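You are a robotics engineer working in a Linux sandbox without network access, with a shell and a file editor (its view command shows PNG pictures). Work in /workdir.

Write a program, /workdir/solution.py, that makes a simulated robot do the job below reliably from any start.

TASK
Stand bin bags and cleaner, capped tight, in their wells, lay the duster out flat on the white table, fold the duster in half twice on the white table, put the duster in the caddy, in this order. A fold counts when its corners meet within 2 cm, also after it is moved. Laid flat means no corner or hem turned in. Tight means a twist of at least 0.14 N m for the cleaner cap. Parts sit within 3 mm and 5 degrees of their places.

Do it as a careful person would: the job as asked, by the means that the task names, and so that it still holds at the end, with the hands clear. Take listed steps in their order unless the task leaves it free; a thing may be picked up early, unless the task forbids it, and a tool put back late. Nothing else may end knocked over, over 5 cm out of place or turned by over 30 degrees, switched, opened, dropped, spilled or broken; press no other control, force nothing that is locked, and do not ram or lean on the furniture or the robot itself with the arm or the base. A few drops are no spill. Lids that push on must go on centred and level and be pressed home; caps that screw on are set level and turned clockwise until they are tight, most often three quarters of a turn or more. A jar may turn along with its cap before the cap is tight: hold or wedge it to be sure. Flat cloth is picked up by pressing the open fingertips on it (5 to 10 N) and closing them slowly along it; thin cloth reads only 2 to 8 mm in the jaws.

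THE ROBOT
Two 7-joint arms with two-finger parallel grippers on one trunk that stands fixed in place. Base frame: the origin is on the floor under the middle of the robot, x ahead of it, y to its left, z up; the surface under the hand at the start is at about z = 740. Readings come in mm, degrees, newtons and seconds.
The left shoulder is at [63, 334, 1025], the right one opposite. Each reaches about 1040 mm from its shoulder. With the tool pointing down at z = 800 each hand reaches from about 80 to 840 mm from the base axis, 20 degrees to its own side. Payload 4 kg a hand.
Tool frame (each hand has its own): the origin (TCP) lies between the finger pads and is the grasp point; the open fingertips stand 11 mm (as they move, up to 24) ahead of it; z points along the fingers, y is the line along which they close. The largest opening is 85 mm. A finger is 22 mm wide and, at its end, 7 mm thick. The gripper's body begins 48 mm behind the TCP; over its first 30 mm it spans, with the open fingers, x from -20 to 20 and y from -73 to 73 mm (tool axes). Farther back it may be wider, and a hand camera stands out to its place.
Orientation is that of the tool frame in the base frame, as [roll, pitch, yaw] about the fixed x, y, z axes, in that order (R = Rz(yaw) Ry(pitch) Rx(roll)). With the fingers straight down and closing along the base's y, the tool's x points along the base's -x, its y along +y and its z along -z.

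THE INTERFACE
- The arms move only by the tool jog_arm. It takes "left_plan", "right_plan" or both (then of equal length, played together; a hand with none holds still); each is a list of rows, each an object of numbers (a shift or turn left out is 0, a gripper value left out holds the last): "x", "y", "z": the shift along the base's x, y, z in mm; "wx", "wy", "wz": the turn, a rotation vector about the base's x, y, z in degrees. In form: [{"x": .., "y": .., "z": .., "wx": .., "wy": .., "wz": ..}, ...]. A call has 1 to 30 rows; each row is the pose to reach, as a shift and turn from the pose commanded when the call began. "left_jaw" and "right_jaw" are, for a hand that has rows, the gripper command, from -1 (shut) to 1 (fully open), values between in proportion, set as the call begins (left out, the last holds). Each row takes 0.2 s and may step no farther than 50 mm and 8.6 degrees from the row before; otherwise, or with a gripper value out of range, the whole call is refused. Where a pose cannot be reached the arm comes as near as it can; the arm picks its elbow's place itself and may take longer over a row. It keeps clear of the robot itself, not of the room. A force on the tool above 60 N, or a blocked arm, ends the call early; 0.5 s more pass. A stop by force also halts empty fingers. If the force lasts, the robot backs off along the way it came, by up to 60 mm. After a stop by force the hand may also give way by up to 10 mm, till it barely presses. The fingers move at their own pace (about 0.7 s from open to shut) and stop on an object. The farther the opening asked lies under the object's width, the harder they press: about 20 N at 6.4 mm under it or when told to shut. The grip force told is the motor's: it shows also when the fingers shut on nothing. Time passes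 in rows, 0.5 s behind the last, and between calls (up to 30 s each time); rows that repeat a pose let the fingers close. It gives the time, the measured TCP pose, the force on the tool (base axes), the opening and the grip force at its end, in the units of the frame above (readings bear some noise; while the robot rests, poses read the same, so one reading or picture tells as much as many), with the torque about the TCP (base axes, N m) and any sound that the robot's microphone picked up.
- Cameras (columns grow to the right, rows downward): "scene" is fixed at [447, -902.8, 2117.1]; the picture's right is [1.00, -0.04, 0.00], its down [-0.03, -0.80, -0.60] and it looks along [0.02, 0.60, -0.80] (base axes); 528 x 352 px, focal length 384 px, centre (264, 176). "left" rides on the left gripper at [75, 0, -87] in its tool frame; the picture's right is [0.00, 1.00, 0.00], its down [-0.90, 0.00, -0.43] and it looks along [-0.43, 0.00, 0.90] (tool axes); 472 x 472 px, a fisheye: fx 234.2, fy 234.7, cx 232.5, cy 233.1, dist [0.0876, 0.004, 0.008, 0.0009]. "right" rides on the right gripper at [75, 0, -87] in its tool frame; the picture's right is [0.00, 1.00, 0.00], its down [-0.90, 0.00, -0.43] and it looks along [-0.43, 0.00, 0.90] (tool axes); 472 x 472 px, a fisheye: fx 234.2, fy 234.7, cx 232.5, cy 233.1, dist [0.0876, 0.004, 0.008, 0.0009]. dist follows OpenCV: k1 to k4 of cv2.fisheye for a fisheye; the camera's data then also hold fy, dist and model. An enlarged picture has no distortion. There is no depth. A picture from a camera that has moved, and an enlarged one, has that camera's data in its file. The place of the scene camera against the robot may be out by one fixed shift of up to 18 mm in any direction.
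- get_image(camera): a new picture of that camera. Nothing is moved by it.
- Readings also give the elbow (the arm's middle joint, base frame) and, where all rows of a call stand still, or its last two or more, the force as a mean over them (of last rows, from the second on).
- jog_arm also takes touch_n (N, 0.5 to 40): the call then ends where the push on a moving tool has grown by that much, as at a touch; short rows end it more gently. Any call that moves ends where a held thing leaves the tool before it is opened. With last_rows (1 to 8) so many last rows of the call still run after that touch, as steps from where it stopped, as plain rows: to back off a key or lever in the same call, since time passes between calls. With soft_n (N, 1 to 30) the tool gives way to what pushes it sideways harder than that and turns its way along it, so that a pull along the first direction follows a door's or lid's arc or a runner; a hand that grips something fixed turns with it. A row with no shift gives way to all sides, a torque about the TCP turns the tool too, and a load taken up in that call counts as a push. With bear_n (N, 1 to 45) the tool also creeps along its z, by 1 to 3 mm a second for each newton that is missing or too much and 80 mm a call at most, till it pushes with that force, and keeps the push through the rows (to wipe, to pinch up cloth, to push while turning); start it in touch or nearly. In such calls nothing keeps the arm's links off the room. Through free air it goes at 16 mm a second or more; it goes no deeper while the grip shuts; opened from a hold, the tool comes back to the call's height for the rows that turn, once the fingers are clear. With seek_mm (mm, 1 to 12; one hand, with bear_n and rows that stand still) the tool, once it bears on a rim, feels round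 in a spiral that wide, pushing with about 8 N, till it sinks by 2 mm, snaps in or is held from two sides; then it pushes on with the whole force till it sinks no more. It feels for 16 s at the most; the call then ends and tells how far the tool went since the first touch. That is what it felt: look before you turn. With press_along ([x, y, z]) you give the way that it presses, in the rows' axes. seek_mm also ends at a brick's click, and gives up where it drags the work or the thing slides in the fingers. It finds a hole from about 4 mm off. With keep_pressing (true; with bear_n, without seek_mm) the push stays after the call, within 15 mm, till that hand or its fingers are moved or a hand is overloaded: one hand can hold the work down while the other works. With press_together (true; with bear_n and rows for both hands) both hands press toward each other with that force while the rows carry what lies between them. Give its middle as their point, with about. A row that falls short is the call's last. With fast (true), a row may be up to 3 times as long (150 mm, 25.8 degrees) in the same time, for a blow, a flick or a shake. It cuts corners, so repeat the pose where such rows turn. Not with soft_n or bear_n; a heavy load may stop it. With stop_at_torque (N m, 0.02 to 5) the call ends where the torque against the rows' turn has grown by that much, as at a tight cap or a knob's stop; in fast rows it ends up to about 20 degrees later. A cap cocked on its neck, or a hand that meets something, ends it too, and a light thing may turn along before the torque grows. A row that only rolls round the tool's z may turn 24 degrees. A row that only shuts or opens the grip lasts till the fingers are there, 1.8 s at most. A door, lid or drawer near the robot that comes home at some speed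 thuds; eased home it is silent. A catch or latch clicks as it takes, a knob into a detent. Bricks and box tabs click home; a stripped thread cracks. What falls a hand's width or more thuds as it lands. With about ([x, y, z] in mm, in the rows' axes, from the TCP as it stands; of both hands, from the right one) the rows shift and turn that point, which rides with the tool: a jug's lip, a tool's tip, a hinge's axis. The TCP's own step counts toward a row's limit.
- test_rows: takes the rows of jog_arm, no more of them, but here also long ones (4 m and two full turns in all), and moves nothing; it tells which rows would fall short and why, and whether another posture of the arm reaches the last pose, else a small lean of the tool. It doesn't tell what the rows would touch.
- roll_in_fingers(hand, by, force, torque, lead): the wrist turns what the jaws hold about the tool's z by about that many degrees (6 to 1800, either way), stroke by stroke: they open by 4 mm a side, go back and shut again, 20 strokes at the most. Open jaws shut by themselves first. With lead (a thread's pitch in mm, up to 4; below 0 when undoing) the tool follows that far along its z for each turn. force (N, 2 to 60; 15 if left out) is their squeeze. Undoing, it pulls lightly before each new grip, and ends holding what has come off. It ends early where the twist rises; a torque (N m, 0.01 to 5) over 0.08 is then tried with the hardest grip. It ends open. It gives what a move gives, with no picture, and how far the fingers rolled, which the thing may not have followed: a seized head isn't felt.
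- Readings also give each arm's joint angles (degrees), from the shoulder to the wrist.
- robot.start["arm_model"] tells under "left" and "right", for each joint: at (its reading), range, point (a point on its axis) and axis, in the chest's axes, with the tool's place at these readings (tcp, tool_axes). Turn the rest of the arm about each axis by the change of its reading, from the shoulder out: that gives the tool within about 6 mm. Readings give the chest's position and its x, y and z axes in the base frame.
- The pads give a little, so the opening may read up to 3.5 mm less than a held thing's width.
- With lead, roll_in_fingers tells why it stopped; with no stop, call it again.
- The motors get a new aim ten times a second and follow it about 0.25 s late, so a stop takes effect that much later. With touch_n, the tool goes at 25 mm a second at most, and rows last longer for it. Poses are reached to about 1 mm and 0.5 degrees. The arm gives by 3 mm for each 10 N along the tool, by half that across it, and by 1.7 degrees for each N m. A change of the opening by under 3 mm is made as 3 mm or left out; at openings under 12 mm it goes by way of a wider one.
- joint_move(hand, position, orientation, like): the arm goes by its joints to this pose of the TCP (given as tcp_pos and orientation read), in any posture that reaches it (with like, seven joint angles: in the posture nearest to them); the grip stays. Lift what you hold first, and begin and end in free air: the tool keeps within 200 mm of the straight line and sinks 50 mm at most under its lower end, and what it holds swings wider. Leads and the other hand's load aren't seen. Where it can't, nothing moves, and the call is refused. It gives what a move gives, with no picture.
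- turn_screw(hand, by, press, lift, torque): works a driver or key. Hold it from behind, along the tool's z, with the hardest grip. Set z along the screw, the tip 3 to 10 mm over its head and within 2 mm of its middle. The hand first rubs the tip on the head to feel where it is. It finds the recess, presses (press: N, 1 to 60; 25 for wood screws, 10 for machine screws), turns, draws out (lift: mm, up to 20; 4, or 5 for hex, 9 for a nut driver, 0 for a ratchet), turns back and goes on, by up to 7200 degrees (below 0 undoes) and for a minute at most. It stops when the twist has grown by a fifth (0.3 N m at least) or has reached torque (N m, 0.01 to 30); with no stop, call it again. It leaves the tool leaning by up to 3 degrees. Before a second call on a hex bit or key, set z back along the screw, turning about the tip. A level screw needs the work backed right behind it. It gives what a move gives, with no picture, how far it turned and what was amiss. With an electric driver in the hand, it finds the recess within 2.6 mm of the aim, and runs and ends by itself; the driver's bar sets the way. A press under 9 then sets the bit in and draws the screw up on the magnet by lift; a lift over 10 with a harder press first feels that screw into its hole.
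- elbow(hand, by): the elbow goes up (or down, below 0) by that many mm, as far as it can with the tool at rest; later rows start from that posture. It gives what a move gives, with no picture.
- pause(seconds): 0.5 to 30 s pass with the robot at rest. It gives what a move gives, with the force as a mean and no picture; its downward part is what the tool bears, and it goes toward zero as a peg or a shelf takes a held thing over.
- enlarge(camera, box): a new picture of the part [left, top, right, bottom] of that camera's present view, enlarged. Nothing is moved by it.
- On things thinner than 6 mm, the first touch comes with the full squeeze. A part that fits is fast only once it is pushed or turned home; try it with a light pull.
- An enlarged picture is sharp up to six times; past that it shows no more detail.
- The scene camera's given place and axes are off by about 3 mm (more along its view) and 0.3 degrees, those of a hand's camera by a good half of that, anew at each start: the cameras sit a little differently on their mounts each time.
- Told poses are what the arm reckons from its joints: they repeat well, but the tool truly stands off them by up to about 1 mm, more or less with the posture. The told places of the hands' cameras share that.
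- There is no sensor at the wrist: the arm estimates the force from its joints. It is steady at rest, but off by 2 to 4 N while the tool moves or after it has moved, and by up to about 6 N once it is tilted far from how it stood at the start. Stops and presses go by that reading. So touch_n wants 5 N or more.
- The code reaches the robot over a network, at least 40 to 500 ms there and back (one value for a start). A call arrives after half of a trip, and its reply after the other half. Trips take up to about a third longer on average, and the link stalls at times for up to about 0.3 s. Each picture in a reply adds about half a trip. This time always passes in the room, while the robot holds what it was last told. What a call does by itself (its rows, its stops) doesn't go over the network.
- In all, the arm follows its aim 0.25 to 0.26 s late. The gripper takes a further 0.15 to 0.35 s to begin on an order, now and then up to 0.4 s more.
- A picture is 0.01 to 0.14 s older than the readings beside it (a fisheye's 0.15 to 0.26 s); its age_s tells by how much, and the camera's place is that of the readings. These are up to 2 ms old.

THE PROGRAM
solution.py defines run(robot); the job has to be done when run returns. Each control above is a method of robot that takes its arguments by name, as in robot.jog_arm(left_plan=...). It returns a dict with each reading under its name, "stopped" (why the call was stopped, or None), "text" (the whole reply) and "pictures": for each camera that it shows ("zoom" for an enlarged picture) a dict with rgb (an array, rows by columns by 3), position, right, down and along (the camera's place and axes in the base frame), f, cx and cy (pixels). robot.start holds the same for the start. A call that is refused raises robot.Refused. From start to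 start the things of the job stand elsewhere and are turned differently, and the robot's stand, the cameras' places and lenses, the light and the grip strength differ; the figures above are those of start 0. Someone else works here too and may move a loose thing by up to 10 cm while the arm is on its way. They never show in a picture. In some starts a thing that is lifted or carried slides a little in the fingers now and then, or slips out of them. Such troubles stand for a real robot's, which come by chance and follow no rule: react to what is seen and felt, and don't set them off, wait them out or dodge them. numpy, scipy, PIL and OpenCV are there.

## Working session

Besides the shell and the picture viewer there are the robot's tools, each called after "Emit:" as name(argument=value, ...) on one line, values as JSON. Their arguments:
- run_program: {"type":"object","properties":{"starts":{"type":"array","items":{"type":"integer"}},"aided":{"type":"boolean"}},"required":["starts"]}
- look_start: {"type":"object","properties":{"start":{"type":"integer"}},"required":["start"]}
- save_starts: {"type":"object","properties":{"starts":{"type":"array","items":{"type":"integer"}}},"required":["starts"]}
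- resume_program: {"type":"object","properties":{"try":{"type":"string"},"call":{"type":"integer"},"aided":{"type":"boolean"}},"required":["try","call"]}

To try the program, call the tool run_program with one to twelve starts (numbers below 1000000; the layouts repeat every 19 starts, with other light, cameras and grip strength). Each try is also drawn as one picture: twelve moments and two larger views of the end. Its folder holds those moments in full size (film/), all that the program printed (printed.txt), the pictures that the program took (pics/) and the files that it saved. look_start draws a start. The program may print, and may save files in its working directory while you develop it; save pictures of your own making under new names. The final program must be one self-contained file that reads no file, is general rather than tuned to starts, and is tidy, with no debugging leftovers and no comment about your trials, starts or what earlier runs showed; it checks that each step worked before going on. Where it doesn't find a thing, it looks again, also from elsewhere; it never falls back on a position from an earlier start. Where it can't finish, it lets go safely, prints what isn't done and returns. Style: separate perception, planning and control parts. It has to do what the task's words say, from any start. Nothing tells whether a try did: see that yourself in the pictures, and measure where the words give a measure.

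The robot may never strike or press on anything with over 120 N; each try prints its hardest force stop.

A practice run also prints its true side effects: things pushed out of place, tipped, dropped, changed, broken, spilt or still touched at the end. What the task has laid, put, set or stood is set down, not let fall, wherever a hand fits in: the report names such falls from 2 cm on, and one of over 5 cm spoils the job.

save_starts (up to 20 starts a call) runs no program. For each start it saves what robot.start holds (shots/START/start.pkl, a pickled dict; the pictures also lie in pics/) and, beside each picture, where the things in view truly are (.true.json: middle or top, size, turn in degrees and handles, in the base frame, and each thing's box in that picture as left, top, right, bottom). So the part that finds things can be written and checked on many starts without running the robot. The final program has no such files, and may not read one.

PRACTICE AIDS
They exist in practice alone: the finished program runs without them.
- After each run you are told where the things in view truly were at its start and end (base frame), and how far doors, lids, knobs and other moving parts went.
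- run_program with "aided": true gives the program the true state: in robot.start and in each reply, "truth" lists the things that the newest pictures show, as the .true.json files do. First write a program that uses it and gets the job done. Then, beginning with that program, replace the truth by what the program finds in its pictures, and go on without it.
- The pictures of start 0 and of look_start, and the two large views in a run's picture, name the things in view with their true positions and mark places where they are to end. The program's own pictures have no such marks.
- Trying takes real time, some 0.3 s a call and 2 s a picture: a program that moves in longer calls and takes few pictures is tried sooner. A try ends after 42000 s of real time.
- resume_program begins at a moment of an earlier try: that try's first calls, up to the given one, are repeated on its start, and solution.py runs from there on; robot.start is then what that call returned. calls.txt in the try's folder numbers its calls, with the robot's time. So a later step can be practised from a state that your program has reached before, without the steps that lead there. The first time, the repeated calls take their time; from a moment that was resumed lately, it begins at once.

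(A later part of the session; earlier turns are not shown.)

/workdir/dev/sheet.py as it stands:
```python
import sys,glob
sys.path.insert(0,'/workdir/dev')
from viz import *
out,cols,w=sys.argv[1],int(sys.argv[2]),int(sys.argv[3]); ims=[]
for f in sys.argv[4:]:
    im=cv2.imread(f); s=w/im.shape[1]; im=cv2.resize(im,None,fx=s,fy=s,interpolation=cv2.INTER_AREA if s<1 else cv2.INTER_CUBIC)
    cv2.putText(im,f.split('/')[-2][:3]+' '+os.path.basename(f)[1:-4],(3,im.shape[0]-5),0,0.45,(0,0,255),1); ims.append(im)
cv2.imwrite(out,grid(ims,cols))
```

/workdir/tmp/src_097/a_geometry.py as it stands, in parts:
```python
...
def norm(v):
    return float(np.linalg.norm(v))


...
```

```bash
cd /workdir; grep -h "Traceback\|Stopped" runs/108_*/log.txt; python3 dev/sheet.py tmp/s.png 2 750 runs/108_*/v*_tray.png; cat src/i_duster.py
```

```text
[958 t=1741 r=2902] Stopped, since enough. Not done: lay the duster out, fold it twice and put it in the caddy; see that bin bags and cleaner still stand in their wells.
[632 t=1125 r=2048] Stopped, since enough. Not done: lay the duster out, fold it twice and put it in the caddy; see that bin bags and cleaner still stand in their wells.
[608 t=1078 r=1859] Stopped, since enough. Not done: lay the duster out, fold it twice and put it in the caddy; see that bin bags and cleaner still stand in their wells.
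[628 t=1213 r=1950] Stopped, since enough. Not done: lay the duster out, fold it twice and put it in the caddy; see that bin bags and cleaner still stand in their wells.
[642 t=1237 r=2132] Stopped, since enough. Not done: lay the duster out, fold it twice and put it in the caddy; see that bin bags and cleaner still stand in their wells.
[657 t=1340 r=2316] Stopped, since enough. Not done: lay the duster out, fold it twice and put it in the caddy; see that bin bags and cleaner still stand in their wells.
[680 t=1403 r=2391] Stopped, since enough. Not done: lay the duster out, fold it twice and put it in the caddy; see that bin bags and cleaner still stand in their wells.
[664 t=1394 r=2446] Stopped, since enough. Not done: lay the duster out, fold it twice and put it in the caddy; see that bin bags and cleaner still stand in their wells.
[636 t=1121 r=1831] Stopped, since enough. Not done: lay the duster out, fold it twice and put it in the caddy; see that bin bags and cleaner still stand in their wells.
[708 t=1530 r=2430] Stopped, since enough. Not done: lay the duster out, fold it twice and put it in the caddy; see that bin bags and cleaner still stand in their wells.
[636 t=1226 r=1752] Stopped, since enough. Not done: lay the duster out, fold it twice and put it in the caddy; see that bin bags and cleaner still stand in their wells.
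[539 t=999 r=1538] Stopped, since enough. Not done: lay the duster out, fold it twice and put it in the caddy; see that bin bags and cleaner still stand in their wells.


# ----------------------------------------------------------------------
# The duster
# ----------------------------------------------------------------------

ROUNDS = 28
MOST_TURNS = 4
ATTEMPTS = 14
MOST_GAP = 20.0
DUSTER_VIEW, PACK_VIEW = 400.0, 300.0


class ClothHands:
    """Looks at the duster, pinches it and lets it go."""

    def __init__(self, rig, scene):
        self.rig, self.scene = rig, scene
        self.centre = None

    def rest(self, *hands):
        for hand in hands:
            pose = self.rig.pose(hand)
            if norm(pose.point - REST[hand].point) > 20:
                self.rig.insist({hand: pose.at(max(pose.point[2], CLEAR_Z))}, opening=FULLY_OPEN)
                self.rig.unwind(hand, REST[hand])

    def look(self, z=TABLE_Z + 4, distance=DUSTER_VIEW, aside=(0, 0), camera=None):
        """A sharp view of the whole duster from above, `aside` of its middle, by the nearer hand if none is named."""
        rig, table = self.rig, self.scene.table
        spots = [table.low + spot for spot in vec((200, 650), (250, 950), (250, 300), (400, 650))]
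        for _ in range(9):
            hand = camera or ("left" if self.centre[1] > table.low[1] + 760 else "right")
            self.rest(other(hand))
            rig.insist({hand: rig.pose(hand).at(max(rig.point(hand)[2], CLEAR_Z))}, opening=FULLY_OPEN)
            rig.unwind(hand, overhead_pose(hand, at_height(self.centre + aside, z), distance))
            rig.stay([hand], 1)
            outline = ClothView([rig.picture(hand)], (table.low + table.high) / 2, TABLE_SIZE / 2 + 30, z, 2).outline()
            if len(outline) < 100:
                if not spots:
                    break
                self.centre = spots.pop(0)
                continue
            low, high = outline.min(0) - 15, outline.max(0) + 15
            seen_from, self.centre = self.centre, (low + high) / 2
            if norm(self.centre - seen_from) < 80:
                counts = np.ceil((high - low) / 200).astype(int)
                half = (high - low) / counts / 2
                tiles = [rig.close_up(hand, at_height(low + half * (2 * vec(*tile) + 1), z), half + 6)
                         for tile in np.ndindex(*counts)]
                return ClothView(tiles, self.centre, (high - low) / 2, z, 0.7)
        raise Lost("the duster was not found on the table")

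    def look_aslant(self, pack):
        """A sharp picture of the open side of the pack in the tray, from opposite its creased corner."""
        corner, middle = pack.corner(*FAR_LEFT), (pack.corner(*FAR_LEFT) + pack.corner(*NEAR_LEFT)) / 2
        pose = slanting_pose("left", at_height(corner, pack.view.z), heading(-pack.left), PACK_VIEW)
        self.rest("right")
        self.rig.move({"left": [pose.at(CLEAR_Z), pose]}, hold=2)
        camera = self.rig.close_up("left", at_height(middle, pack.view.z), (100, 45))
        self.rest("left")
        return camera

    def hover(self, pinches):
        rig = self.rig
        opening = max(pinch.stack.opening for pinch in pinches.values())
        self.rest(*(hand for hand in HANDS if hand not in pinches))
        ways = {hand: [pinch.start.at(CLEAR_Z), pinch.start.shifted(z=55)] for hand, pinch in pinches.items()}
        if not rig.move(ways, opening=opening, hold=1):
            raise Trouble("the hands did not get over the duster")

    def pinch(self, pinches, force=7):
        """Press the open fingertips on the duster and close them along it, the inner ones staying put."""
        rig = self.rig
        stack = next(iter(pinches.values())).stack
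        rig.move({hand: pinch.start for hand, pinch in pinches.items()}, step=20)
        rig.bear(pinches, force)
        for share in (0.66, 0.33, 0):
            width = stack.ridge + (stack.opening - stack.ridge) * share
            self._slide(pinches, width, width if share else 0, force)
        rig.move({hand: rig.pose(hand).shifted(*pinch.inward * 4, 12) for hand, pinch in pinches.items()}, step=12)
        self.check_hold(pinches)

    def _slide(self, pinches, width, opening, force, shares=(0.15, 0.6, 1)):
        goals = {}
        for hand, pinch in pinches.items():
            now, was = self.rig.pose(hand), self.rig.opening(hand)
            rise = was / 2 * math.sin(math.radians(now.lean @ pinch.inward))
            inner_tip_z = now.backed(-tips_ahead(was)).point[2] + rise
            goals[hand] = [now.toward(pinch.pose(width, inner_tip_z), share) for share in shares]
        self.rig.move(goals, opening=opening, bear_n=force, press_along=[0, 0, -1])

    def check_hold(self, hands):
        if min(self.rig.opening(hand) for hand in hands) < 1.8:
            raise Trouble("the duster is not between the fingers")

    def carry(self, ways, step):
        arrived = self.rig.move(ways, step=step, hold=1)
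        self.check_hold(ways)
        if not arrived:
            raise Trouble("the duster could not be carried all the way")

    def release(self, outward, stack, opening, force=5):
        """Pin the duster under one finger of each hand while the other one opens `outward`."""
        rig = self.rig
        rig.bear(outward, force)
        pins = {}
        for hand, way in outward.items():
            pose = rig.pose(hand)
            tips = pose.backed(-tips_ahead(0)).point[:2]
            pins[hand] = Pinch(hand, tips - way * rig.opening(hand) / 2, -way, pose.yaw, stack,
                               tilt=pose.lean @ left_of(-way))
        for width in np.linspace(stack.ridge, opening, 4)[1:]:
            self._slide(pins, width, width, force, shares=(0, 0.5, 1))
        rig.move({hand: rig.pose(hand).shifted(z=15) for hand in outward}, step=8)
        rig.insist({hand: rig.pose(hand).shifted(z=60) for hand in outward}, step=20)

    def slip_out(self, opening, way):
        """Open the left hand a little and draw it level out from under what it held."""
        rig = self.rig
        rig.move({"left": rig.pose("left").shifted(z=7)}, opening=opening, hold=2)
        rig.insist({"left": rig.pose("left").shifted(*way, 7)}, step=9)
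        rig.insist({"left": rig.pose("left").shifted(*way * 0.4, 90)})

    def stroke(self, strokes, layers, opening, yaws, turn=0.0, step=14):
        """Press the fingertips on the duster and slide them along, given as {hand: (place, shift)}."""
        rig = self.rig

        def over(hand, share, z):
            place, shift = strokes[hand]
            return tips_pose(hand, at_height(place + shift * share, z), yaws[hand] + turn * share, opening=opening)

        self.rest(*(hand for hand in HANDS if hand not in strokes))
        rig.insist({hand: [rig.pose(hand).at(CLEAR_Z), over(hand, 0, CLEAR_Z), over(hand, 0, TABLE_Z + 55)]
                    for hand in strokes}, opening=opening)
        rig.move({hand: over(hand, 0, TABLE_Z + 3 + 4 * layers) for hand in strokes}, step=10)
        rig.bear(strokes, 5.5)
        heights = {hand: rig.pose(hand).backed(-tips_ahead(opening)).point[2] for hand in strokes}
        rig.move({hand: [over(hand, share, z) for share in (0.03, 0.25, 0.5, 0.75, 0.97, 1)]
                  for hand, z in heights.items()}, step=step, bear_n=5.5, press_along=[0, 0, -1])
        rig.insist({hand: [rig.pose(hand).shifted(z=rise) for rise in (15, 100)] for hand in strokes}, step=[8, 40])

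    def clamp(self, grip, opening, thickness, overreach=0):
        """Bring the left hand level round an overhanging edge and shut it; tell whether it holds all layers."""
        rig, inward = self.rig, unit(grip.lean)
        around = grip.shifted(*inward * overreach, -6)
        before = around.shifted(*inward * -62)
        self.rest("right")
        rig.move({"left": [replace(before.shifted(z=130), lean=grip.lean * 0.6), before.shifted(z=60), before]},
                 opening=opening, hold=1)
        if rig.move({"left": around}, step=12, hold=1, touch_n=10):
            rig.move({"left": around.toward(grip, 0.8)}, opening=0.55 * opening, hold=2)
            rig.move({"left": grip}, opening=0, hold=3)
            if thickness[0] < rig.opening("left") < thickness[1]:
                return True
            rig.stay(["left"], 2, opening=0.55 * opening)
        rig.insist({"left": before})
        return False

    def let_go(self):
        """Set down whatever the hands still hold of the duster, and take them away."""
        rig = self.rig
        for hand in HANDS:
            pose = rig.pose(hand)
            if 1 < rig.opening(hand) < 25 and pose.point[2] > TABLE_Z + 60:
                over_caddy = self.scene.caddy.gap(pose.point) < 40
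                rig.move({hand: pose.at(TABLE_Z + (85 if over_caddy else 50))}, step=25)
        for hand in HANDS:
            if rig.opening(hand) < 25:
                rig.stay([hand], 2, opening=50)
        self.rest(*HANDS)


class Folding:
    """Lays the duster out flat, folds it twice and puts it in the caddy's tray."""

    def __init__(self, rig, scene):
        self.rig, self.scene = rig, scene
        self.hands = ClothHands(rig, scene)
        self.chance = np.random.default_rng(0)

    def fold_and_stow(self):
        """Do all of it, and begin anew with laying out as long as a step fails or the corners do not meet.

        Early attempts must keep a margin for what the pictures cannot show; the last one is stowed in any case.
        """
        self.hands.centre = flat_middle(self.scene.table, self.scene.caddy) + vec(60, 280)
        for left in reversed(range(ATTEMPTS)):
            limit = MOST_GAP - min(left / 2, 3)
            try:
                corners = self.lay_flat()
                self.match_cameras(corners)
                strip = self.fold_first(self.smooth(corners))
                if left:
                    self.check_gap(strip.gap_of_pairs(), limit - 3, "after the first fold")
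                pack = self.fold_second(strip)
                if left:
                    self.check_gap(pack.gap_of_four(*FAR_RIGHT), MOST_GAP - 1, "after the second fold")
                pack = self.put_in_tray(pack)
                self.check_gap(pack.gap_of_four(*NEAR_LEFT), limit, "in the caddy")
                self.check_gap(pack.gap_of_creases(self.hands.look_aslant(pack)), limit + 1, "at the creased end")
                return
            except Trouble as trouble:
                if not left or isinstance(trouble, Lost):
                    raise
                print(f"Trouble: {trouble}.")
                self.hands.let_go()

    @staticmethod
    def check_gap(gap, limit, when):
        if gap > limit:
            raise Trouble(f"the duster's corners lie about {gap:.0f} mm apart {when}")
        print(f"The duster's corners meet within about {gap:.0f} mm {when}.")

    # Laying out

    def lay_flat(self):
        """Shake the duster out till it lies flat where it can be folded; return its corners."""
        table, caddy = self.scene.table, self.scene.caddy
        middle = flat_middle(table, caddy)
        area = stalls = turns = 0
        for _ in range(ROUNDS):
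            view = self.hands.look()
            corners = view.flat_corners()
            stalls = stalls + 1 if abs(view.area - area) < 0.02 * DUSTER_SIDE ** 2 else 0
            area, least_turn = view.area, (0, 0, 45, 0, 45, 180)[stalls % 6]
            if corners is not None and turns < MOST_TURNS and wants_quarter_turn(corners):
                turns, stalls, least_turn = turns + 1, 0, 45
            elif corners is not None and self._foldable(corners, middle):
                return corners
            try:
                if spread := plan_spread(view.hem_runs(), table, caddy, self.chance, least_turn):
                    self._spread(spread, middle)
                elif trail := plan_trail(view, table, caddy, self.chance):
                    self._trail(*trail, middle)
                elif pinch := tray_pinch(view, caddy):
                    self._fetch(pinch, middle)
                else:
                    raise Trouble("no edge of the duster is within reach")
            except Trouble as trouble:
                print(f"Trouble: {trouble}.")
                self.hands.let_go()
        raise Trouble("the duster did not come to lie flat")

    def _foldable(self, corners, middle):
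        return (norm(corners.mean(0) - middle) < 40 and abs(heading(corners[1] - corners[0])) < 12
                and self.scene.caddy.gap(corners).min() > 25 and self.scene.table.holds(corners, 4).all())

    def _spread(self, spread, middle):
        hands = self.hands
        hands.hover(spread.pinches)
        hands.pinch(spread.pinches)
        hands.carry(spread.ways(middle), step=[30] + [40] * 5 + [25] * 4)
        hands.centre = middle
        hands.release({hand: vec(-spread.side, 0) for hand in HANDS}, SINGLE, 60)

    def _trail(self, pinch, turn, middle):
        hands = self.hands
        hands.hover({"left": pinch})
        hands.pinch({"left": pinch})
        hands.carry({"left": trail_way(pinch, turn, middle)}, step=[30, 45, 45, 30, 25])
        hands.centre = middle + vec(-20, 70)
        hands.release({"left": -direction(heading(pinch.inward) + turn)}, SINGLE, 60)

    def _fetch(self, pinch, middle):
        hands = self.hands
        hands.hover({"right": pinch})
        hands.pinch({"right": pinch})
        hands.carry({"right": fetch_way(pinch, middle)}, step=25)
        hands.centre = middle
        hands.let_go()

    def match_cameras(self, corners):
        """Once: make the left camera see the flat duster as the right one does, then measure the table with it."""
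        rig, scene = self.rig, self.scene
        if rig.camera_error["left"].any():
            return
        seen = self.hands.look(camera="left").flat_corners(least_area=0.9)
        if seen is not None:
            scale = norm(seen - seen.mean(0)) / norm(corners - corners.mean(0))
            rig.correct_camera("left", DUSTER_VIEW, scale, (seen - corners).mean(0))
            scene.measure_left_edge(strip_edge(scene.table, scene.caddy)[0] - 40)

    def smooth(self, corners):
        """Pull the flat duster taut from corner to corner; return where its corners then are."""
        for strokes in smoothing_strokes(corners):
            yaws = {hand: yaw_closing_along(hand, place, left_of(shift)) for hand, (place, shift) in strokes.items()}
            self.hands.stroke(strokes, 1, 20, yaws, step=3)
        corners = self.hands.look().flat_corners(least_area=0.93)
        if corners is None:
            raise Trouble("the duster does not lie flat after smoothing")
        return corners

    # Folding

    def fold_first(self, corners):
        """Lift the duster by its middle line and lay it down double; return the strip that this makes."""
        hands, pinches = self.hands, ridge_pinches(corners)
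        edge = strip_edge(self.scene.table, self.scene.caddy)
        hands.hover(pinches)
        hands.pinch(pinches)
        hands.carry(ridge_ways(pinches, edge), step=[25, 25] + [18] * 6)
        hands.centre = edge - vec(DUSTER_SIDE / 4, 0)
        hands.release({hand: vec(-1, 0) for hand in HANDS}, RIDGE, 50)
        return self.inspect(2)

    def fold_second(self, strip):
        """Take the strip's left end at the table's edge and turn it over onto the right one."""
        hands, length = self.hands, strip.length
        for inset in (52, 64, 42):
            strip = self._draw_to_left_edge(strip, length)
            grip, *arch = flip_way(strip, length, self.scene.table, inset)
            if hands.clamp(grip, 70, (4.5, 12), overreach=16):
                break
            strip = self.inspect(2)
        else:
            raise Trouble("the left hand did not close on the duster's overhanging end")
        hands.carry({"left": arch}, step=25)
        hands.centre = strip.middle - strip.left * DUSTER_SIDE / 4
        hands.slip_out(26, unit(arch[-1].lean) * -47)
        return self.inspect(4, corner=FAR_RIGHT)

    def _draw_to_left_edge(self, strip, length):
        """Slide the strip till its left end overhangs; that end may droop, so the right one is watched."""
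        hands = self.hands
        for _ in range(4):
            shift = vec(0, self.scene.table.high[1] + END_OVERHANG - length - strip.corner(1, -1)[1])
            if abs(shift[1]) < 5:
                return strip
            place = strip.middle + strip.left * (88 if shift[1] > 0 else -60)
            hands.stroke({"left": (place, shift)}, 2, 70, {"left": 270.0})
            hands.centre = strip.middle + shift
            strip = self.inspect(2)
        raise Trouble("the duster did not slide to the table's left edge")

    def inspect(self, layers, floor_z=TABLE_Z, corner=(0, 0)):
        """Look at the duster from above its middle or a corner, and check the shape that so many layers give it."""
        distance = DUSTER_VIEW if layers == 2 else PACK_VIEW
        folded = Folded(self.hands.look(floor_z + 4 * layers, distance, corner * vec(55, 72)))
        if np.abs(folded.size - 8 - DUSTER_SIDE * vec(0.5, 2 / layers)).max() > 24:
            raise Trouble(f"the duster does not lie in {layers} even layers")
        return folded

    # Into the tray

    def put_in_tray(self, pack):
        """Take the pack by its four corners at the table's edge and lay it in the tray."""
        hands, scene = self.hands, self.scene
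        pack = self._turn_round(pack)
        scene.locate_caddy()
        for inset in (36, 44, 30):
            pack = self._slide_to_near_edge(pack)
            place = vec(scene.table.low[0] - 17, pack.corner(-1, 1)[1] - inset)
            if hands.clamp(clamp_pose(at_height(place, TABLE_Z + 9), 68), 76, (7.3, 20)):
                break
            pack = self.inspect(4)
        else:
            raise Trouble("the left hand did not close on the folded duster's corners")
        hands.carry({"left": tray_way(place, scene.caddy)}, step=[20] * 4 + [35, 20] + [15] * 5)
        hands.centre = scene.caddy.tray
        hands.slip_out(36, unit(self.rig.pose("left").lean) * -52)
        return self.inspect(4, CADDY_FLOOR_Z, NEAR_LEFT)

    def _turn_round(self, pack):
        """Turn the pack half round on the table, so that its open corner comes to the near left."""
        goal = overhang_place(self.scene.table) + vec(0, -DUSTER_SIDE / 4)
        goal[0] = max(self.scene.table.low[0] + 125, 400)
        self.hands.stroke({"left": (pack.middle, goal - pack.middle)}, 4, 70, {"left": 270.0}, turn=-180 - pack.skew)
        self.hands.centre = goal
        return self.inspect(4)

    def _slide_to_near_edge(self, pack):
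        hands = self.hands
        goal = overhang_place(self.scene.table) + pack.size * vec(0.5, -0.5)
        depth = pack.size[0]
        for _ in range(4):
            shift = goal - pack.middle - vec(pack.size[0] - depth, 0) / 2
            if abs(shift[0]) < 7 and abs(shift[1]) < 20 and abs(pack.skew) < 6:
                return pack
            hands.stroke({"left": (pack.middle, shift)}, 4, 60, {"left": 180.0}, turn=-pack.skew)
            hands.centre = goal
            pack = self.inspect(4)
        raise Trouble("the folded duster did not slide to the table's near edge")
```

View /workdir/tmp/s.png

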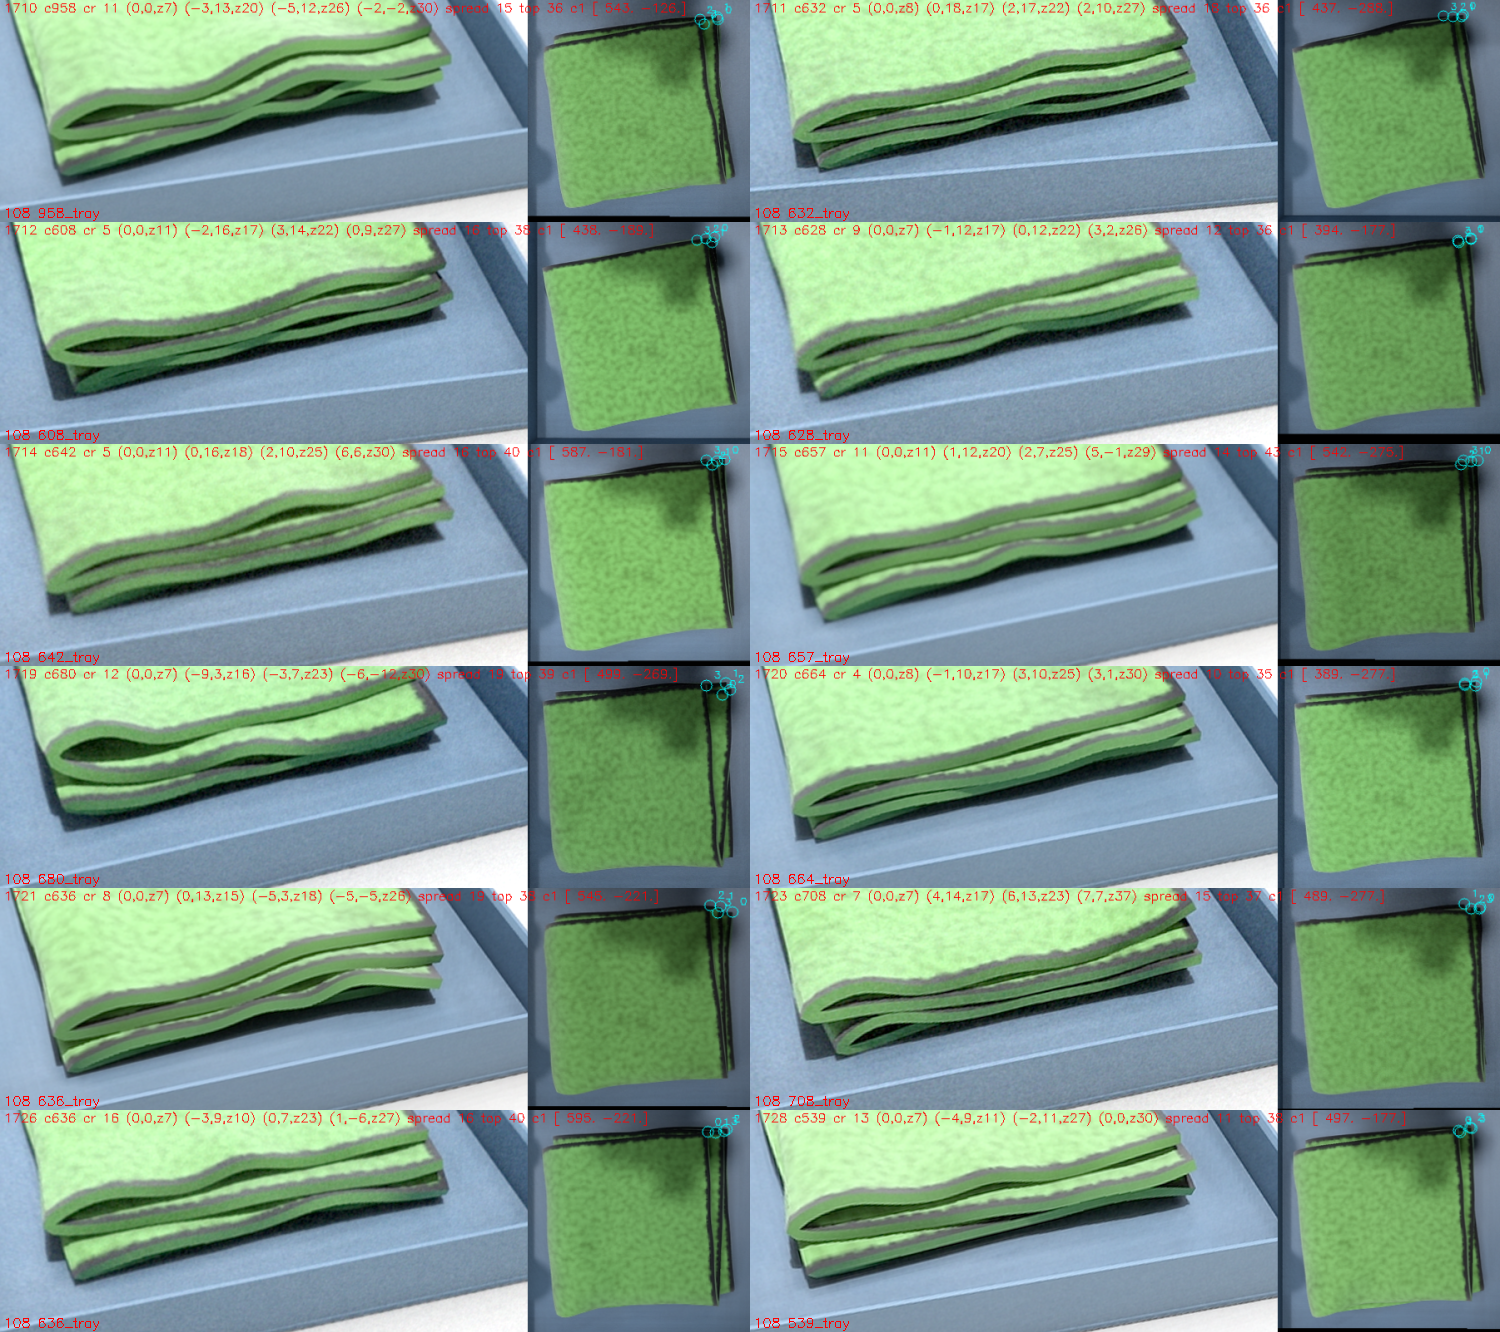

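```bash
cd /workdir; cat src/f_cloth_planning.py
```

```text
# ----------------------------------------------------------------------
# Pinches on the duster
# ----------------------------------------------------------------------

@dataclass(frozen=True)
class Stack:
    """How so many layers are pinched.

    The inner finger presses on them `bite` in from their edge.  The outer one, lower by `drop`,
    sweeps the edge in till it stands between the pads as a ridge about `ridge` wide.
    """
    layers: int
    bite: float
    drop: float
    ridge: float

    @property
    def opening(self):
        return self.bite + 8

    @property
    def top(self):
        return TABLE_Z + 2 + 4 * self.layers


SINGLE, DOUBLE, HEAP = Stack(1, 44, 0, 6), Stack(2, 54, 4, 10), Stack(6, 44, 0, 10)
CORNER_INSET = 22.0


@dataclass(frozen=True)
class Pinch:
    """A hand's pinch with its inner finger on `pin`; `inward` points from the outer finger to it."""
    hand: str
    pin: np.ndarray
    inward: np.ndarray
    yaw: float
    stack: Stack = SINGLE
    tilt: float = 0.0
    centred: bool = False

    @staticmethod
    def on_edge(hand, edge, inward, yaw=None, stack=SINGLE):
        yaw = yaw_closing_along(hand, edge, inward) if yaw is None else yaw
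        return Pinch(hand, edge + inward * stack.bite, inward, yaw, stack)

    def pose(self, opening, z):
        """The pose at that opening, with the inner fingertip on the pin at the height z."""
        lean = math.asin(min(self.stack.drop / (opening + 7), 0.38))
        to_middle = np.append(self.inward * math.cos(lean), math.sin(lean)) * -opening / 2 * (not self.centred)
        return Pose(at_height(self.pin, z) + to_middle, self.yaw,
                    self.inward * math.degrees(lean) + left_of(self.inward) * self.tilt).backed(tips_ahead(opening))

    @property
    def start(self):
        return self.pose(self.stack.opening, self.stack.top)

    def possible(self, table, caddy, most_strain=6):
        return (table.holds(self.pin - self.inward * self.stack.bite, 6)
                and abs(self.yaw - easy_yaw(self.hand, self.pin)) < 160
                and clearance(self.start, self.stack.opening, {}, caddy) > 4
                and strain(self.hand, self.start) <= most_strain)


def flat_middle(table, caddy):
    """Where the duster is laid out: beside the caddy and as near as both hands work well."""
    return vec(max(table.low[0] + 20, 310), caddy.middle[1] + CADDY_SIZE[1] / 2 + 50) + DUSTER_SIDE / 2


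def hem_point(run, distance):
    """The point so far along a line that has the cloth on its left, and the way into the cloth."""
    index = round(distance / RUN_STEP)
    inward = left_of(unit(run[min(index + 7, len(run) - 1)] - run[max(index - 7, 0)]))
    return run[index] + inward * 2, inward


def run_length(run):
    return (len(run) - 1) * RUN_STEP


@dataclass
class Spread:
    """Two pinches on one hem, `span` apart along it; the cloth is to trail toward `side` * x."""
    pinches: dict
    span: float
    side: int

    @property
    def chord(self):
        return self.pinches["left"].pin - self.pinches["right"].pin

    @property
    def turn(self):
        return wrap(90 - heading(self.chord))

    def end_yaw(self, hand):
        pinch = self.pinches[hand]
        return pinch.yaw + self.turn + wrap(heading(vec(self.side, 0)) - heading(pinch.inward) - self.turn)

    def spare_room(self, middle):
        """The gap between the hands where they are nearest; none if a wrist would come to its end."""
        room = min(norm(self.chord), self.span)
        for hand, way in zip(HANDS, (1, -1)):
            if abs(self.end_yaw(hand) - easy_yaw(hand, middle + vec(-100, way * 100))) > 160:
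                return 0.0
            room -= 55 if direction(self.end_yaw(hand) + 180)[1] * way > 0 else 100
        return room

    def ways(self, middle):
        """Lift the duster till it hangs from the taut hem, then lay it down, drawing it along."""
        bite = SINGLE.bite
        end = middle + vec(self.side * (bite - DUSTER_SIDE / 2), (DUSTER_SIDE - 2 * CORNER_INSET - self.span) / 4)
        start = (self.pinches["left"].pin + self.pinches["right"].pin) / 2
        hung = end + vec(self.side * (DUSTER_SIDE + 38), 0)
        ways = {}
        for hand, way in zip(HANDS, (1, -1)):
            yaw, end_yaw = self.pinches[hand].yaw, self.end_yaw(hand)
            ways[hand] = []
            for share, height in ((0, 70), (0.2, 170), (0.4, 240), (0.6, 290), (0.8, 330), (1, 330)):
                width = norm(self.chord) + (self.span - 3 - norm(self.chord)) * share
                aside = direction(heading(self.chord) + self.turn * share) * way * width / 2
                tips = at_height(start + (hung - start) * share + aside, TABLE_Z + height)
                ways[hand].append(tips_pose(hand, tips, yaw + (end_yaw - yaw) * share))
            for to_go, height in ((DUSTER_SIDE + 38, 286), (DUSTER_SIDE - 50, 248), (76, 36), (0, 10)):
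                tips = at_height(end + vec(self.side * to_go, 0) + aside, TABLE_Z + height)
                ways[hand].append(tips_pose(hand, tips, end_yaw))
        return ways


def plan_spread(runs, table, caddy, chance, least_turn):
    """The widest two-handed hold on a hem that has to turn by `least_turn`; None if none is wide enough."""
    middle = flat_middle(table, caddy)
    best, best_worth = None, 0.0
    for run in runs:
        luck = chance.uniform(0, 25)
        for insets in product(CORNER_INSET + 2 + vec(0, 25, 50, 80), repeat=2):
            span = run_length(run) - sum(insets)
            if span < 125 or span > DUSTER_SIDE - 30 or span + luck < best_worth:
                continue
            ends = [hem_point(run, insets[0]), hem_point(run, run_length(run) - insets[1])]
            for side, *flips in product((1, -1), (0, 180, -180), (0, 180, -180)):
                spread = Spread({hand: Pinch.on_edge(hand, *end, yaw_closing_along(hand, *end) + flip)
                                 for hand, end, flip in zip(HANDS, ends[::side], flips)}, span, side)
                room = spread.spare_room(middle)
                worth = span + luck - abs(spread.turn) / 6 - max(60 - room, 0) / 4
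                if (worth > best_worth and room > 15 and least_turn <= abs(spread.turn) < 95
                        and all(pinch.possible(table, caddy) for pinch in spread.pinches.values())):
                    best, best_worth = spread, worth
    return best


def plan_trail(view, table, caddy, chance):
    """A left-handed pinch, at a corner if there is one, and the yaw at which the cloth trails from it."""
    options = []
    for run in view.hem_runs():
        length = run_length(run)
        for tip, distance, aslant in ((run[0], CORNER_INSET, 45), (run[-1], length - CORNER_INSET, -45)):
            edge, inward = hem_point(run, distance)
            at_corner = view.corners_near(tip, direction(heading(inward) - aslant), 10)
            options.append((min(length, 120) + 100 * bool(at_corner), edge, inward, aslant, SINGLE))
    outline = view.outline()
    for distance in np.arange(20, run_length(outline) - 20, 40):
        edge, inward = hem_point(outline, distance)
        options.append((norm(edge - outline.mean(0)) / 4, edge, inward, 0, DOUBLE))
    for _, edge, inward, aslant, stack in sorted(options, key=lambda option: chance.uniform(0, 70) - option[0]):
        turn = wrap(-90 + aslant - heading(inward))
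        pinch = Pinch.on_edge("left", edge, inward, yaw_closing_along("left", edge, inward, turn), stack)
        if pinch.possible(table, caddy, most_strain=15):
            return pinch, turn
    return None


def trail_way(pinch, turn, middle):
    """Lift the duster till it hangs free, then lay it down, drawing it away from the caddy."""
    x = middle[0] - 20
    stops = [(x, middle[1] + 60, 330), (x, middle[1] - 110, 420), (x, middle[1] + 140, 90), (x, middle[1] + 230, 10)]
    return ([tips_pose("left", at_height(pinch.pin, TABLE_Z + 110), pinch.yaw)]
            + [tips_pose("left", vec(x, y, TABLE_Z + height), pinch.yaw + turn) for x, y, height in stops])


def tray_pinch(view, caddy):
    """A right-handed pinch on the duster where it lies in the tray; None if it does not lie there."""
    places = view.place(np.argwhere(view.morph(view.mask, cv2.MORPH_ERODE, 36)))
    distances = np.linalg.norm(places - caddy.place(0, 62), axis=1)
    if not len(places) or distances.min() > 58:
        return None
    across = -left_of(caddy.to_tray)
    return Pinch("right", places[distances.argmin()], across, heading(across) + 270, HEAP, centred=True)


def fetch_way(pinch, middle):
    """Lift the duster out of the tray till it hangs free, and lay it on the table."""
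    stops = [(pinch.pin, 340), (middle + vec(-60, -30), 340), (middle + vec(-60, -30), 200), (middle, 25)]
    return [tips_pose("right", at_height(place, TABLE_Z + height), pinch.yaw) for place, height in stops]


# ----------------------------------------------------------------------
# Ways of the two folds and into the tray
# ----------------------------------------------------------------------

RIDGE = Stack(1, 36, 0, 6)
DRAPE_LEAN = 50.0
END_OVERHANG, PACK_OVERHANG = 27.0, 30.0
END_SKEW = 28.0
SPRING_BACK = 4.0
PULLED_DIAGONALS = (422.0, 444.0)


def wants_quarter_turn(corners):
    """Whether the flat duster would fold more evenly if it lay turned by a quarter.

    Its weave makes it lie a little longer along one diagonal, which should run from the near left to the far right.
    """
    return norm(corners[3] - corners[1]) < norm(corners[2] - corners[0]) + 1


def smoothing_strokes(corners):
    """Pairs of strokes, {hand: (place, shift)}, that pull the flat duster taut along each diagonal.

    The second pair pulls a little more.  That shifts the upper half to the right in the first fold,
    and so gives the lower half some of the length that it needs to go round it in the second one.
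    """
    pairs = []
    for left, right, length in zip((2, 3), (0, 1), PULLED_DIAGONALS):
        diagonal = corners[left] - corners[right]
        out, pull = unit(diagonal), np.clip(length - norm(diagonal), 6, 40) / 2
        pairs.append({"left": (corners[left] - out * 36, out * pull),
                      "right": (corners[right] + out * 36, -out * pull)})
    return pairs


def ridge_pinches(corners):
    """Pinches on both ends of the flat duster's middle line."""
    ends = {"left": (corners[2] + corners[3]) / 2, "right": (corners[0] + corners[1]) / 2}
    left = unit(ends["left"] - ends["right"])
    return {hand: Pinch(hand, ends[hand] - side * left * 12, -left_of(left), heading(left) + 90 + 90 * side,
                        RIDGE, centred=True)
            for hand, side in zip(HANDS, (1, -1))}


def strip_edge(table, caddy):
    """Where the middle of the open edge, the far one, is to lie after the first fold."""
    return vec(max(table.low[0] + 175, 560), flat_middle(table, caddy)[1] + 40)


def ridge_ways(pinches, edge):
    """Lift the middle line till both halves hang together, then lay them down with their ends at `edge`."""
    start = (pinches["left"].pin + pinches["right"].pin) / 2
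    chord = pinches["left"].pin - pinches["right"].pin
    turn = wrap(90 - heading(chord))
    ways = {}
    for (hand, pinch), side in zip(pinches.items(), (1, -1)):
        lifted = pinch.pin + (edge - start) * vec(0, 0.4)
        ways[hand] = [tips_pose(hand, at_height(lifted, TABLE_Z + 160), pinch.yaw)]
        for along, height, lean in ((54, 150, 1), (54, 128, 1), (4, 105, 1), (-46, 75, 0.8), (-86, 40, 0.6),
                                    (-116, 12, 0.5), (-126, 10, 0)):
            tips = at_height(edge + vec(along, side * norm(chord) / 2), TABLE_Z + height)
            ways[hand].append(tips_pose(hand, tips, pinch.yaw + turn, (lean * DRAPE_LEAN, 0)))
    return ways


def end_pose(tips, left, pitch):
    """The left hand holding the strip's end flat; at a pitch over 0 its fingers point to the right."""
    yaw = heading(left) + 90
    swing = turn_matrix(np.append(left_of(left), 0) * pitch) @ turn_matrix(np.append(left, 0) * -END_SKEW)
    return Pose.from_axes(tips, swing @ Pose(tips, yaw).axes, yaw).backed(tips_ahead(0))


def flip_way(strip, length, table, inset):
    """From a grip on the strip's overhanging left end, an arch that turns this end over onto the right one."""
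    corner = strip.corner(1, 1)
    start = vec((corner - strip.ahead * inset)[0], table.high[1] + 6, TABLE_Z + 5)
    depth, bite = np.array([strip.ahead, strip.left]) @ (corner - start[:2])
    short_of_end = bite + (length - EVEN_STRIP) / 2 - SPRING_BACK
    goal = at_height(strip.corner(1, -1) - strip.ahead * depth + strip.left * short_of_end, TABLE_Z + 29)
    way = []
    for share in np.linspace(0, 1, 13):
        gone = (share + 1 - math.cos(math.pi * share)) / 3
        tips = start + (goal - start) * gone + vec(0, 0, 95 * math.sin(math.pi * share))
        way.append(end_pose(tips, strip.left, 58 - 118 * ramp(share, 0, 0.85)))
    return way


def overhang_place(table):
    """Where the folded duster's open corner stands out over the table's near edge, for the left hand."""
    return vec(table.low[0] - PACK_OVERHANG, min(table.high[1] - 25, 515))


CLAMP_HEADING = -75.0


def clamp_pose(tips, lean, turn=0.0, roll=0.0):
    """The left hand, reaching in from the left with one finger over the other till it is rolled."""
    way = CLAMP_HEADING + turn
    return Pose(tips, way + 270 + roll, direction(way) * lean).backed(tips_ahead(0))


def tray_way(clamped, caddy):
    """Lift the duster by its corners till it hangs, and draw it into the tray over the far wall, which smooths it."""
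    way = [clamp_pose(at_height(clamped + vec(x, y), TABLE_Z + height), lean, roll=roll)
           for x, y, height, lean, roll in ((3, 0, 30, 66, 8), (22, -8, 80, 60, 27), (50, -25, 130, 54, 44),
                                            (80, -45, 225, 48, 55))]
    turn = heading(caddy.to_tray) - 100
    ahead, left = direction(turn), direction(turn + 90)
    end = caddy.tray - ahead * 68 + left * 14
    return way + [clamp_pose(at_height(end + ahead * x + left * y, TABLE_Z + height), lean, turn, roll)
                  for x, y, height, lean, roll in ((208, -30, 225, 48, 55), (208, -30, 170, 48, 55),
                                                   (172, -27, 128, 50, 50), (118, -21, 100, 52, 41),
                                                   (60, -13, 82, 53, 29), (14, -4, 52, 55, 11), (0, 0, 38, 55, 0))]
```

```bash
cd /workdir; cat > tmp/cross.py <<'E'
import re,glob,numpy as np
S={'l':np.array([63,334.]),'r':np.array([63,-334.])}
rows=[]
for f in sorted(glob.glob('runs/10[0-9]_*/log.txt')+glob.glob('runs/09[0-9]_*/log.txt')):
    for l in open(f):
        if 'left_jaw=0.22 right_jaw=0.22' in l and 'bear' not in l:
            p=[np.array(eval(a)) for a in re.findall(r' p=(\[.*?\])',l)]
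            if len(p)<2: continue
            L,R=p[0][:2],p[1][:2]
            def d(a,s,b):
                u=(b-s)/np.linalg.norm(b-s); t=np.clip((a-s)@u,0,np.linalg.norm(b-s)); return np.linalg.norm(a-s-u*t)
            rows.append((round(min(d(L,S['r'],R),d(R,S['l'],L))),'L' if d(L,S['r'],R)<d(R,S['l'],L) else 'R','meet' in l,'!!' in l,L.round().tolist(),R.round().tolist(),f[5:18]))
rows.sort()
print(len(rows))
for r in rows:
    if r[0]<200 or r[3]: print(r)
E
python3 tmp/cross.py | head -100
```

```text
584
(10, 'R', False, False, [638.0, 242.0], [425.0, 266.0], '100_start1501')
(29, 'R', False, False, [649.0, 233.0], [412.0, 245.0], '108_start1710')
(43, 'R', False, False, [643.0, 260.0], [391.0, 249.0], '108_start1710')
(44, 'R', False, False, [702.0, 174.0], [452.0, 191.0], '108_start1714')
(46, 'R', False, False, [699.0, 202.0], [453.0, 206.0], '108_start1714')
(50, 'R', False, False, [704.0, 206.0], [458.0, 204.0], '108_start1714')
(52, 'R', False, False, [580.0, 199.0], [381.0, 197.0], '100_start1503')
(56, 'R', False, False, [617.0, 252.0], [368.0, 232.0], '100_start1501')
(59, 'R', False, False, [601.0, 202.0], [353.0, 203.0], '108_start1728')
(62, 'R', False, False, [559.0, 204.0], [338.0, 197.0], '100_start1504')
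(62, 'R', False, False, [723.0, 134.0], [479.0, 144.0], '108_start1726')
(66, 'R', False, False, [704.0, 150.0], [456.0, 153.0], '108_start1726')
(67, 'R', False, False, [606.0, 223.0], [355.0, 206.0], '108_start1728')
(70, 'R', False, False, [596.0, 222.0], [348.0, 203.0], '108_start1728')
(70, 'R', False, False, [703.0, 156.0], [455.0, 152.0], '108_start1726')
(75, 'L', False, False, [350.0, -155.0], [566.0, -160.0], '106_start1609')
(75, 'R', False, False, [566.0, 205.0], [321.0, 190.0], '108_start1713')
(78, 'R', False, False, [663.0, 201.0], [411.0, 177.0], '091_start1127')
(81, 'R', False, False, [575.0, 174.0], [333.0, 166.0], '100_start1500')
(83, 'R', False, False, [702.0, 178.0], [455.0, 153.0], '108_start1726')
(97, 'R', False, False, [590.0, 72.0], [378.0, 69.0], '092_start1210')
(99, 'L', False, False, [311.0, -133.0], [556.0, -145.0], '108_start1711')
(102, 'R', False, False, [568.0, 187.0], [335.0, 149.0], '100_start1509')
(102, 'R', False, False, [592.0, 100.0], [344.0, 99.0], '108_start1720')
(105, 'R', False, False, [566.0, 102.0], [318.0, 101.0], '108_start1720')
(106, 'R', False, False, [659.0, 31.0], [447.0, 20.0], '100_start1507')
(113, 'R', False, False, [687.0, 46.0], [443.0, 34.0], '092_start1203')
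(115, 'L', False, False, [323.0, -72.0], [570.0, -75.0], '108_start1711')
(116, 'R', False, False, [536.0, 105.0], [331.0, 75.0], '099_start1407')
(117, 'L', False, False, [460.0, -16.0], [705.0, -30.0], '092_start1201')
(118, 'L', True, True, [467.0, -44.0], [707.0, -74.0], '108_start1726')
(120, 'L', True, True, [361.0, -9.0], [569.0, -22.0], '091_start1123')
(120, 'R', False, False, [718.0, 65.0], [467.0, 39.0], '100_start1505')
(121, 'L', False, False, [346.0, -62.0], [585.0, -81.0], '108_start1719')
(122, 'L', True, True, [362.0, -6.0], [570.0, -21.0], '091_start1123')
(122, 'L', True, True, [363.0, -6.0], [568.0, -22.0], '091_start1123')
(122, 'R', False, False, [498.0, 354.0], [436.0, 228.0], '108_start1710')
(122, 'R', False, False, [686.0, 32.0], [448.0, 12.0], '092_start1203')
(123, 'L', False, False, [407.0, -30.0], [516.0, -114.0], '106_start1609')
(123, 'L', True, True, [362.0, -4.0], [569.0, -21.0], '091_start1123')
(123, 'L', True, True, [362.0, -4.0], [570.0, -20.0], '091_start1123')
(123, 'R', False, False, [560.0, 277.0], [326.0, 180.0], '099_start1404')
(123, 'R', False, False, [668.0, 26.0], [420.0, 14.0], '108_start1710')
(124, 'L', False, False, [315.0, -50.0], [558.0, -55.0], '108_start1712')
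(124, 'R', False, False, [481.0, 359.0], [411.0, 230.0], '100_start1501')
(125, 'R', False, False, [553.0, 107.0], [302.0, 86.0], '108_start1720')
(127, 'L', True, True, [453.0, -49.0], [690.0, -94.0], '108_start1726')
(127, 'R', False, False, [629.0, -6.0], [384.0, -8.0], '108_start1710')
(128, 'L', False, False, [508.0, 198.0], [596.0, 105.0], '092_start1202')
(129, 'L', False, False, [473.0, 93.0], [541.0, -17.0], '099_start1410')
(129, 'L', True, True, [451.0, -52.0], [690.0, -100.0], '108_start1726')
(129, 'R', False, False, [467.0, 257.0], [488.0, 129.0], '100_start1505')
(130, 'L', True, True, [340.0, -36.0], [588.0, -49.0], '100_start1509')
(130, 'R', False, False, [351.0, 59.0], [420.0, -51.0], '108_start1719')
(130, 'R', False, False, [457.0, 211.0], [543.0, 114.0], '106_start1609')
(131, 'L', False, False, [454.0, 311.0], [542.0, 214.0], '100_start1500')
(131, 'L', True, True, [386.0, -54.0], [616.0, -98.0], '108_start1721')
(131, 'R', False, False, [423.0, 312.0], [523.0, 227.0], '091_start1124')
(132, 'L', False, False, [414.0, -12.0], [660.0, -38.0], '092_start1203')
(132, 'L', False, False, [434.0, 316.0], [541.0, 238.0], '100_start1500')
(132, 'L', True, True, [399.0, -66.0], [649.0, -114.0], '106_start1601')
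(133, 'L', True, True, [339.0, -33.0], [590.0, -50.0], '100_start1509')
(133, 'L', True, True, [340.0, -33.0], [589.0, -49.0], '100_start1509')
(133, 'L', True, True, [340.0, -33.0], [589.0, -49.0], '100_start1509')
(133, 'L', True, True, [340.0, -32.0], [589.0, -48.0], '100_start1509')
(133, 'R', False, False, [527.0, 122.0], [470.0, 2.0], '106_start1600')
(134, 'R', False, False, [446.0, 210.0], [513.0, 94.0], '100_start1508')
(134, 'R', False, False, [524.0, 257.0], [497.0, 125.0], '106_start1612')
(135, 'R', False, False, [438.0, 124.0], [385.0, 0.0], '106_start1609')
(135, 'R', False, False, [711.0, -40.0], [460.0, -51.0], '106_start1611')
(136, 'L', False, False, [352.0, 189.0], [408.0, 65.0], '099_start1404')
(136, 'L', False, False, [457.0, 356.0], [529.0, 241.0], '092_start1209')
(136, 'R', False, False, [504.0, 12.0], [454.0, -115.0], '100_start1508')
(136, 'R', False, False, [572.0, 12.0], [326.0, 7.0], '100_start1503')
(136, 'R', False, False, [609.0, 129.0], [567.0, 0.0], '092_start1203')
(137, 'L', False, False, [428.0, 214.0], [516.0, 109.0], '100_start1502')
(137, 'L', False, False, [451.0, 316.0], [544.0, 215.0], '091_start1123')
(137, 'L', False, False, [468.0, 72.0], [601.0, -8.0], '100_start1507')
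(137, 'R', False, False, [449.0, 321.0], [547.0, 226.0], '091_start1120')
(137, 'R', False, False, [475.0, 156.0], [537.0, 35.0], '092_start1201')
(138, 'L', False, False, [343.0, 165.0], [337.0, 27.0], '100_start1509')
(138, 'L', False, False, [424.0, 321.0], [495.0, 202.0], '092_start1205')
(138, 'L', False, False, [453.0, 312.0], [552.0, 215.0], '091_start1123')
(138, 'L', False, False, [469.0, 190.0], [563.0, 88.0], '106_start1605')
(138, 'R', False, False, [405.0, 160.0], [497.0, 57.0], '108_start1711')
(138, 'R', False, False, [431.0, 328.0], [518.0, 220.0], '100_start1504')
(138, 'R', False, False, [438.0, 28.0], [498.0, -96.0], '108_start1715')
(139, 'L', False, False, [461.0, 74.0], [543.0, -38.0], '092_start1203')
(139, 'L', False, False, [480.0, 109.0], [578.0, 7.0], '091_start1127')
(139, 'R', False, False, [493.0, 212.0], [581.0, 105.0], '092_start1202')
(139, 'R', False, False, [534.0, 271.0], [620.0, 162.0], '091_start1137')
(139, 'R', False, False, [546.0, 86.0], [521.0, -52.0], '091_start1135')
(139, 'R', False, False, [574.0, 179.0], [341.0, 104.0], '100_start1504')
(139, 'R', False, False, [684.0, -16.0], [436.0, -36.0], '106_start1600')
(140, 'L', False, False, [417.0, 30.0], [663.0, 9.0], '099_start1402')
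(140, 'L', False, False, [438.0, 216.0], [510.0, 96.0], '092_start1210')
(140, 'L', False, False, [544.0, 310.0], [578.0, 174.0], '099_start1402')
(140, 'L', True, True, [385.0, -55.0], [628.0, -107.0], '108_start1721')
(140, 'R', False, False, [486.0, 173.0], [463.0, 34.0], '091_start1129')Traceback (most recent call last):
  File "/workdir/tmp/cross.py", line 16, in <module>
    if r[0]<200 or r[3]: print(r)
                         ~~~~~^^^
BrokenPipeError: [Errno 32] Broken pipe
```

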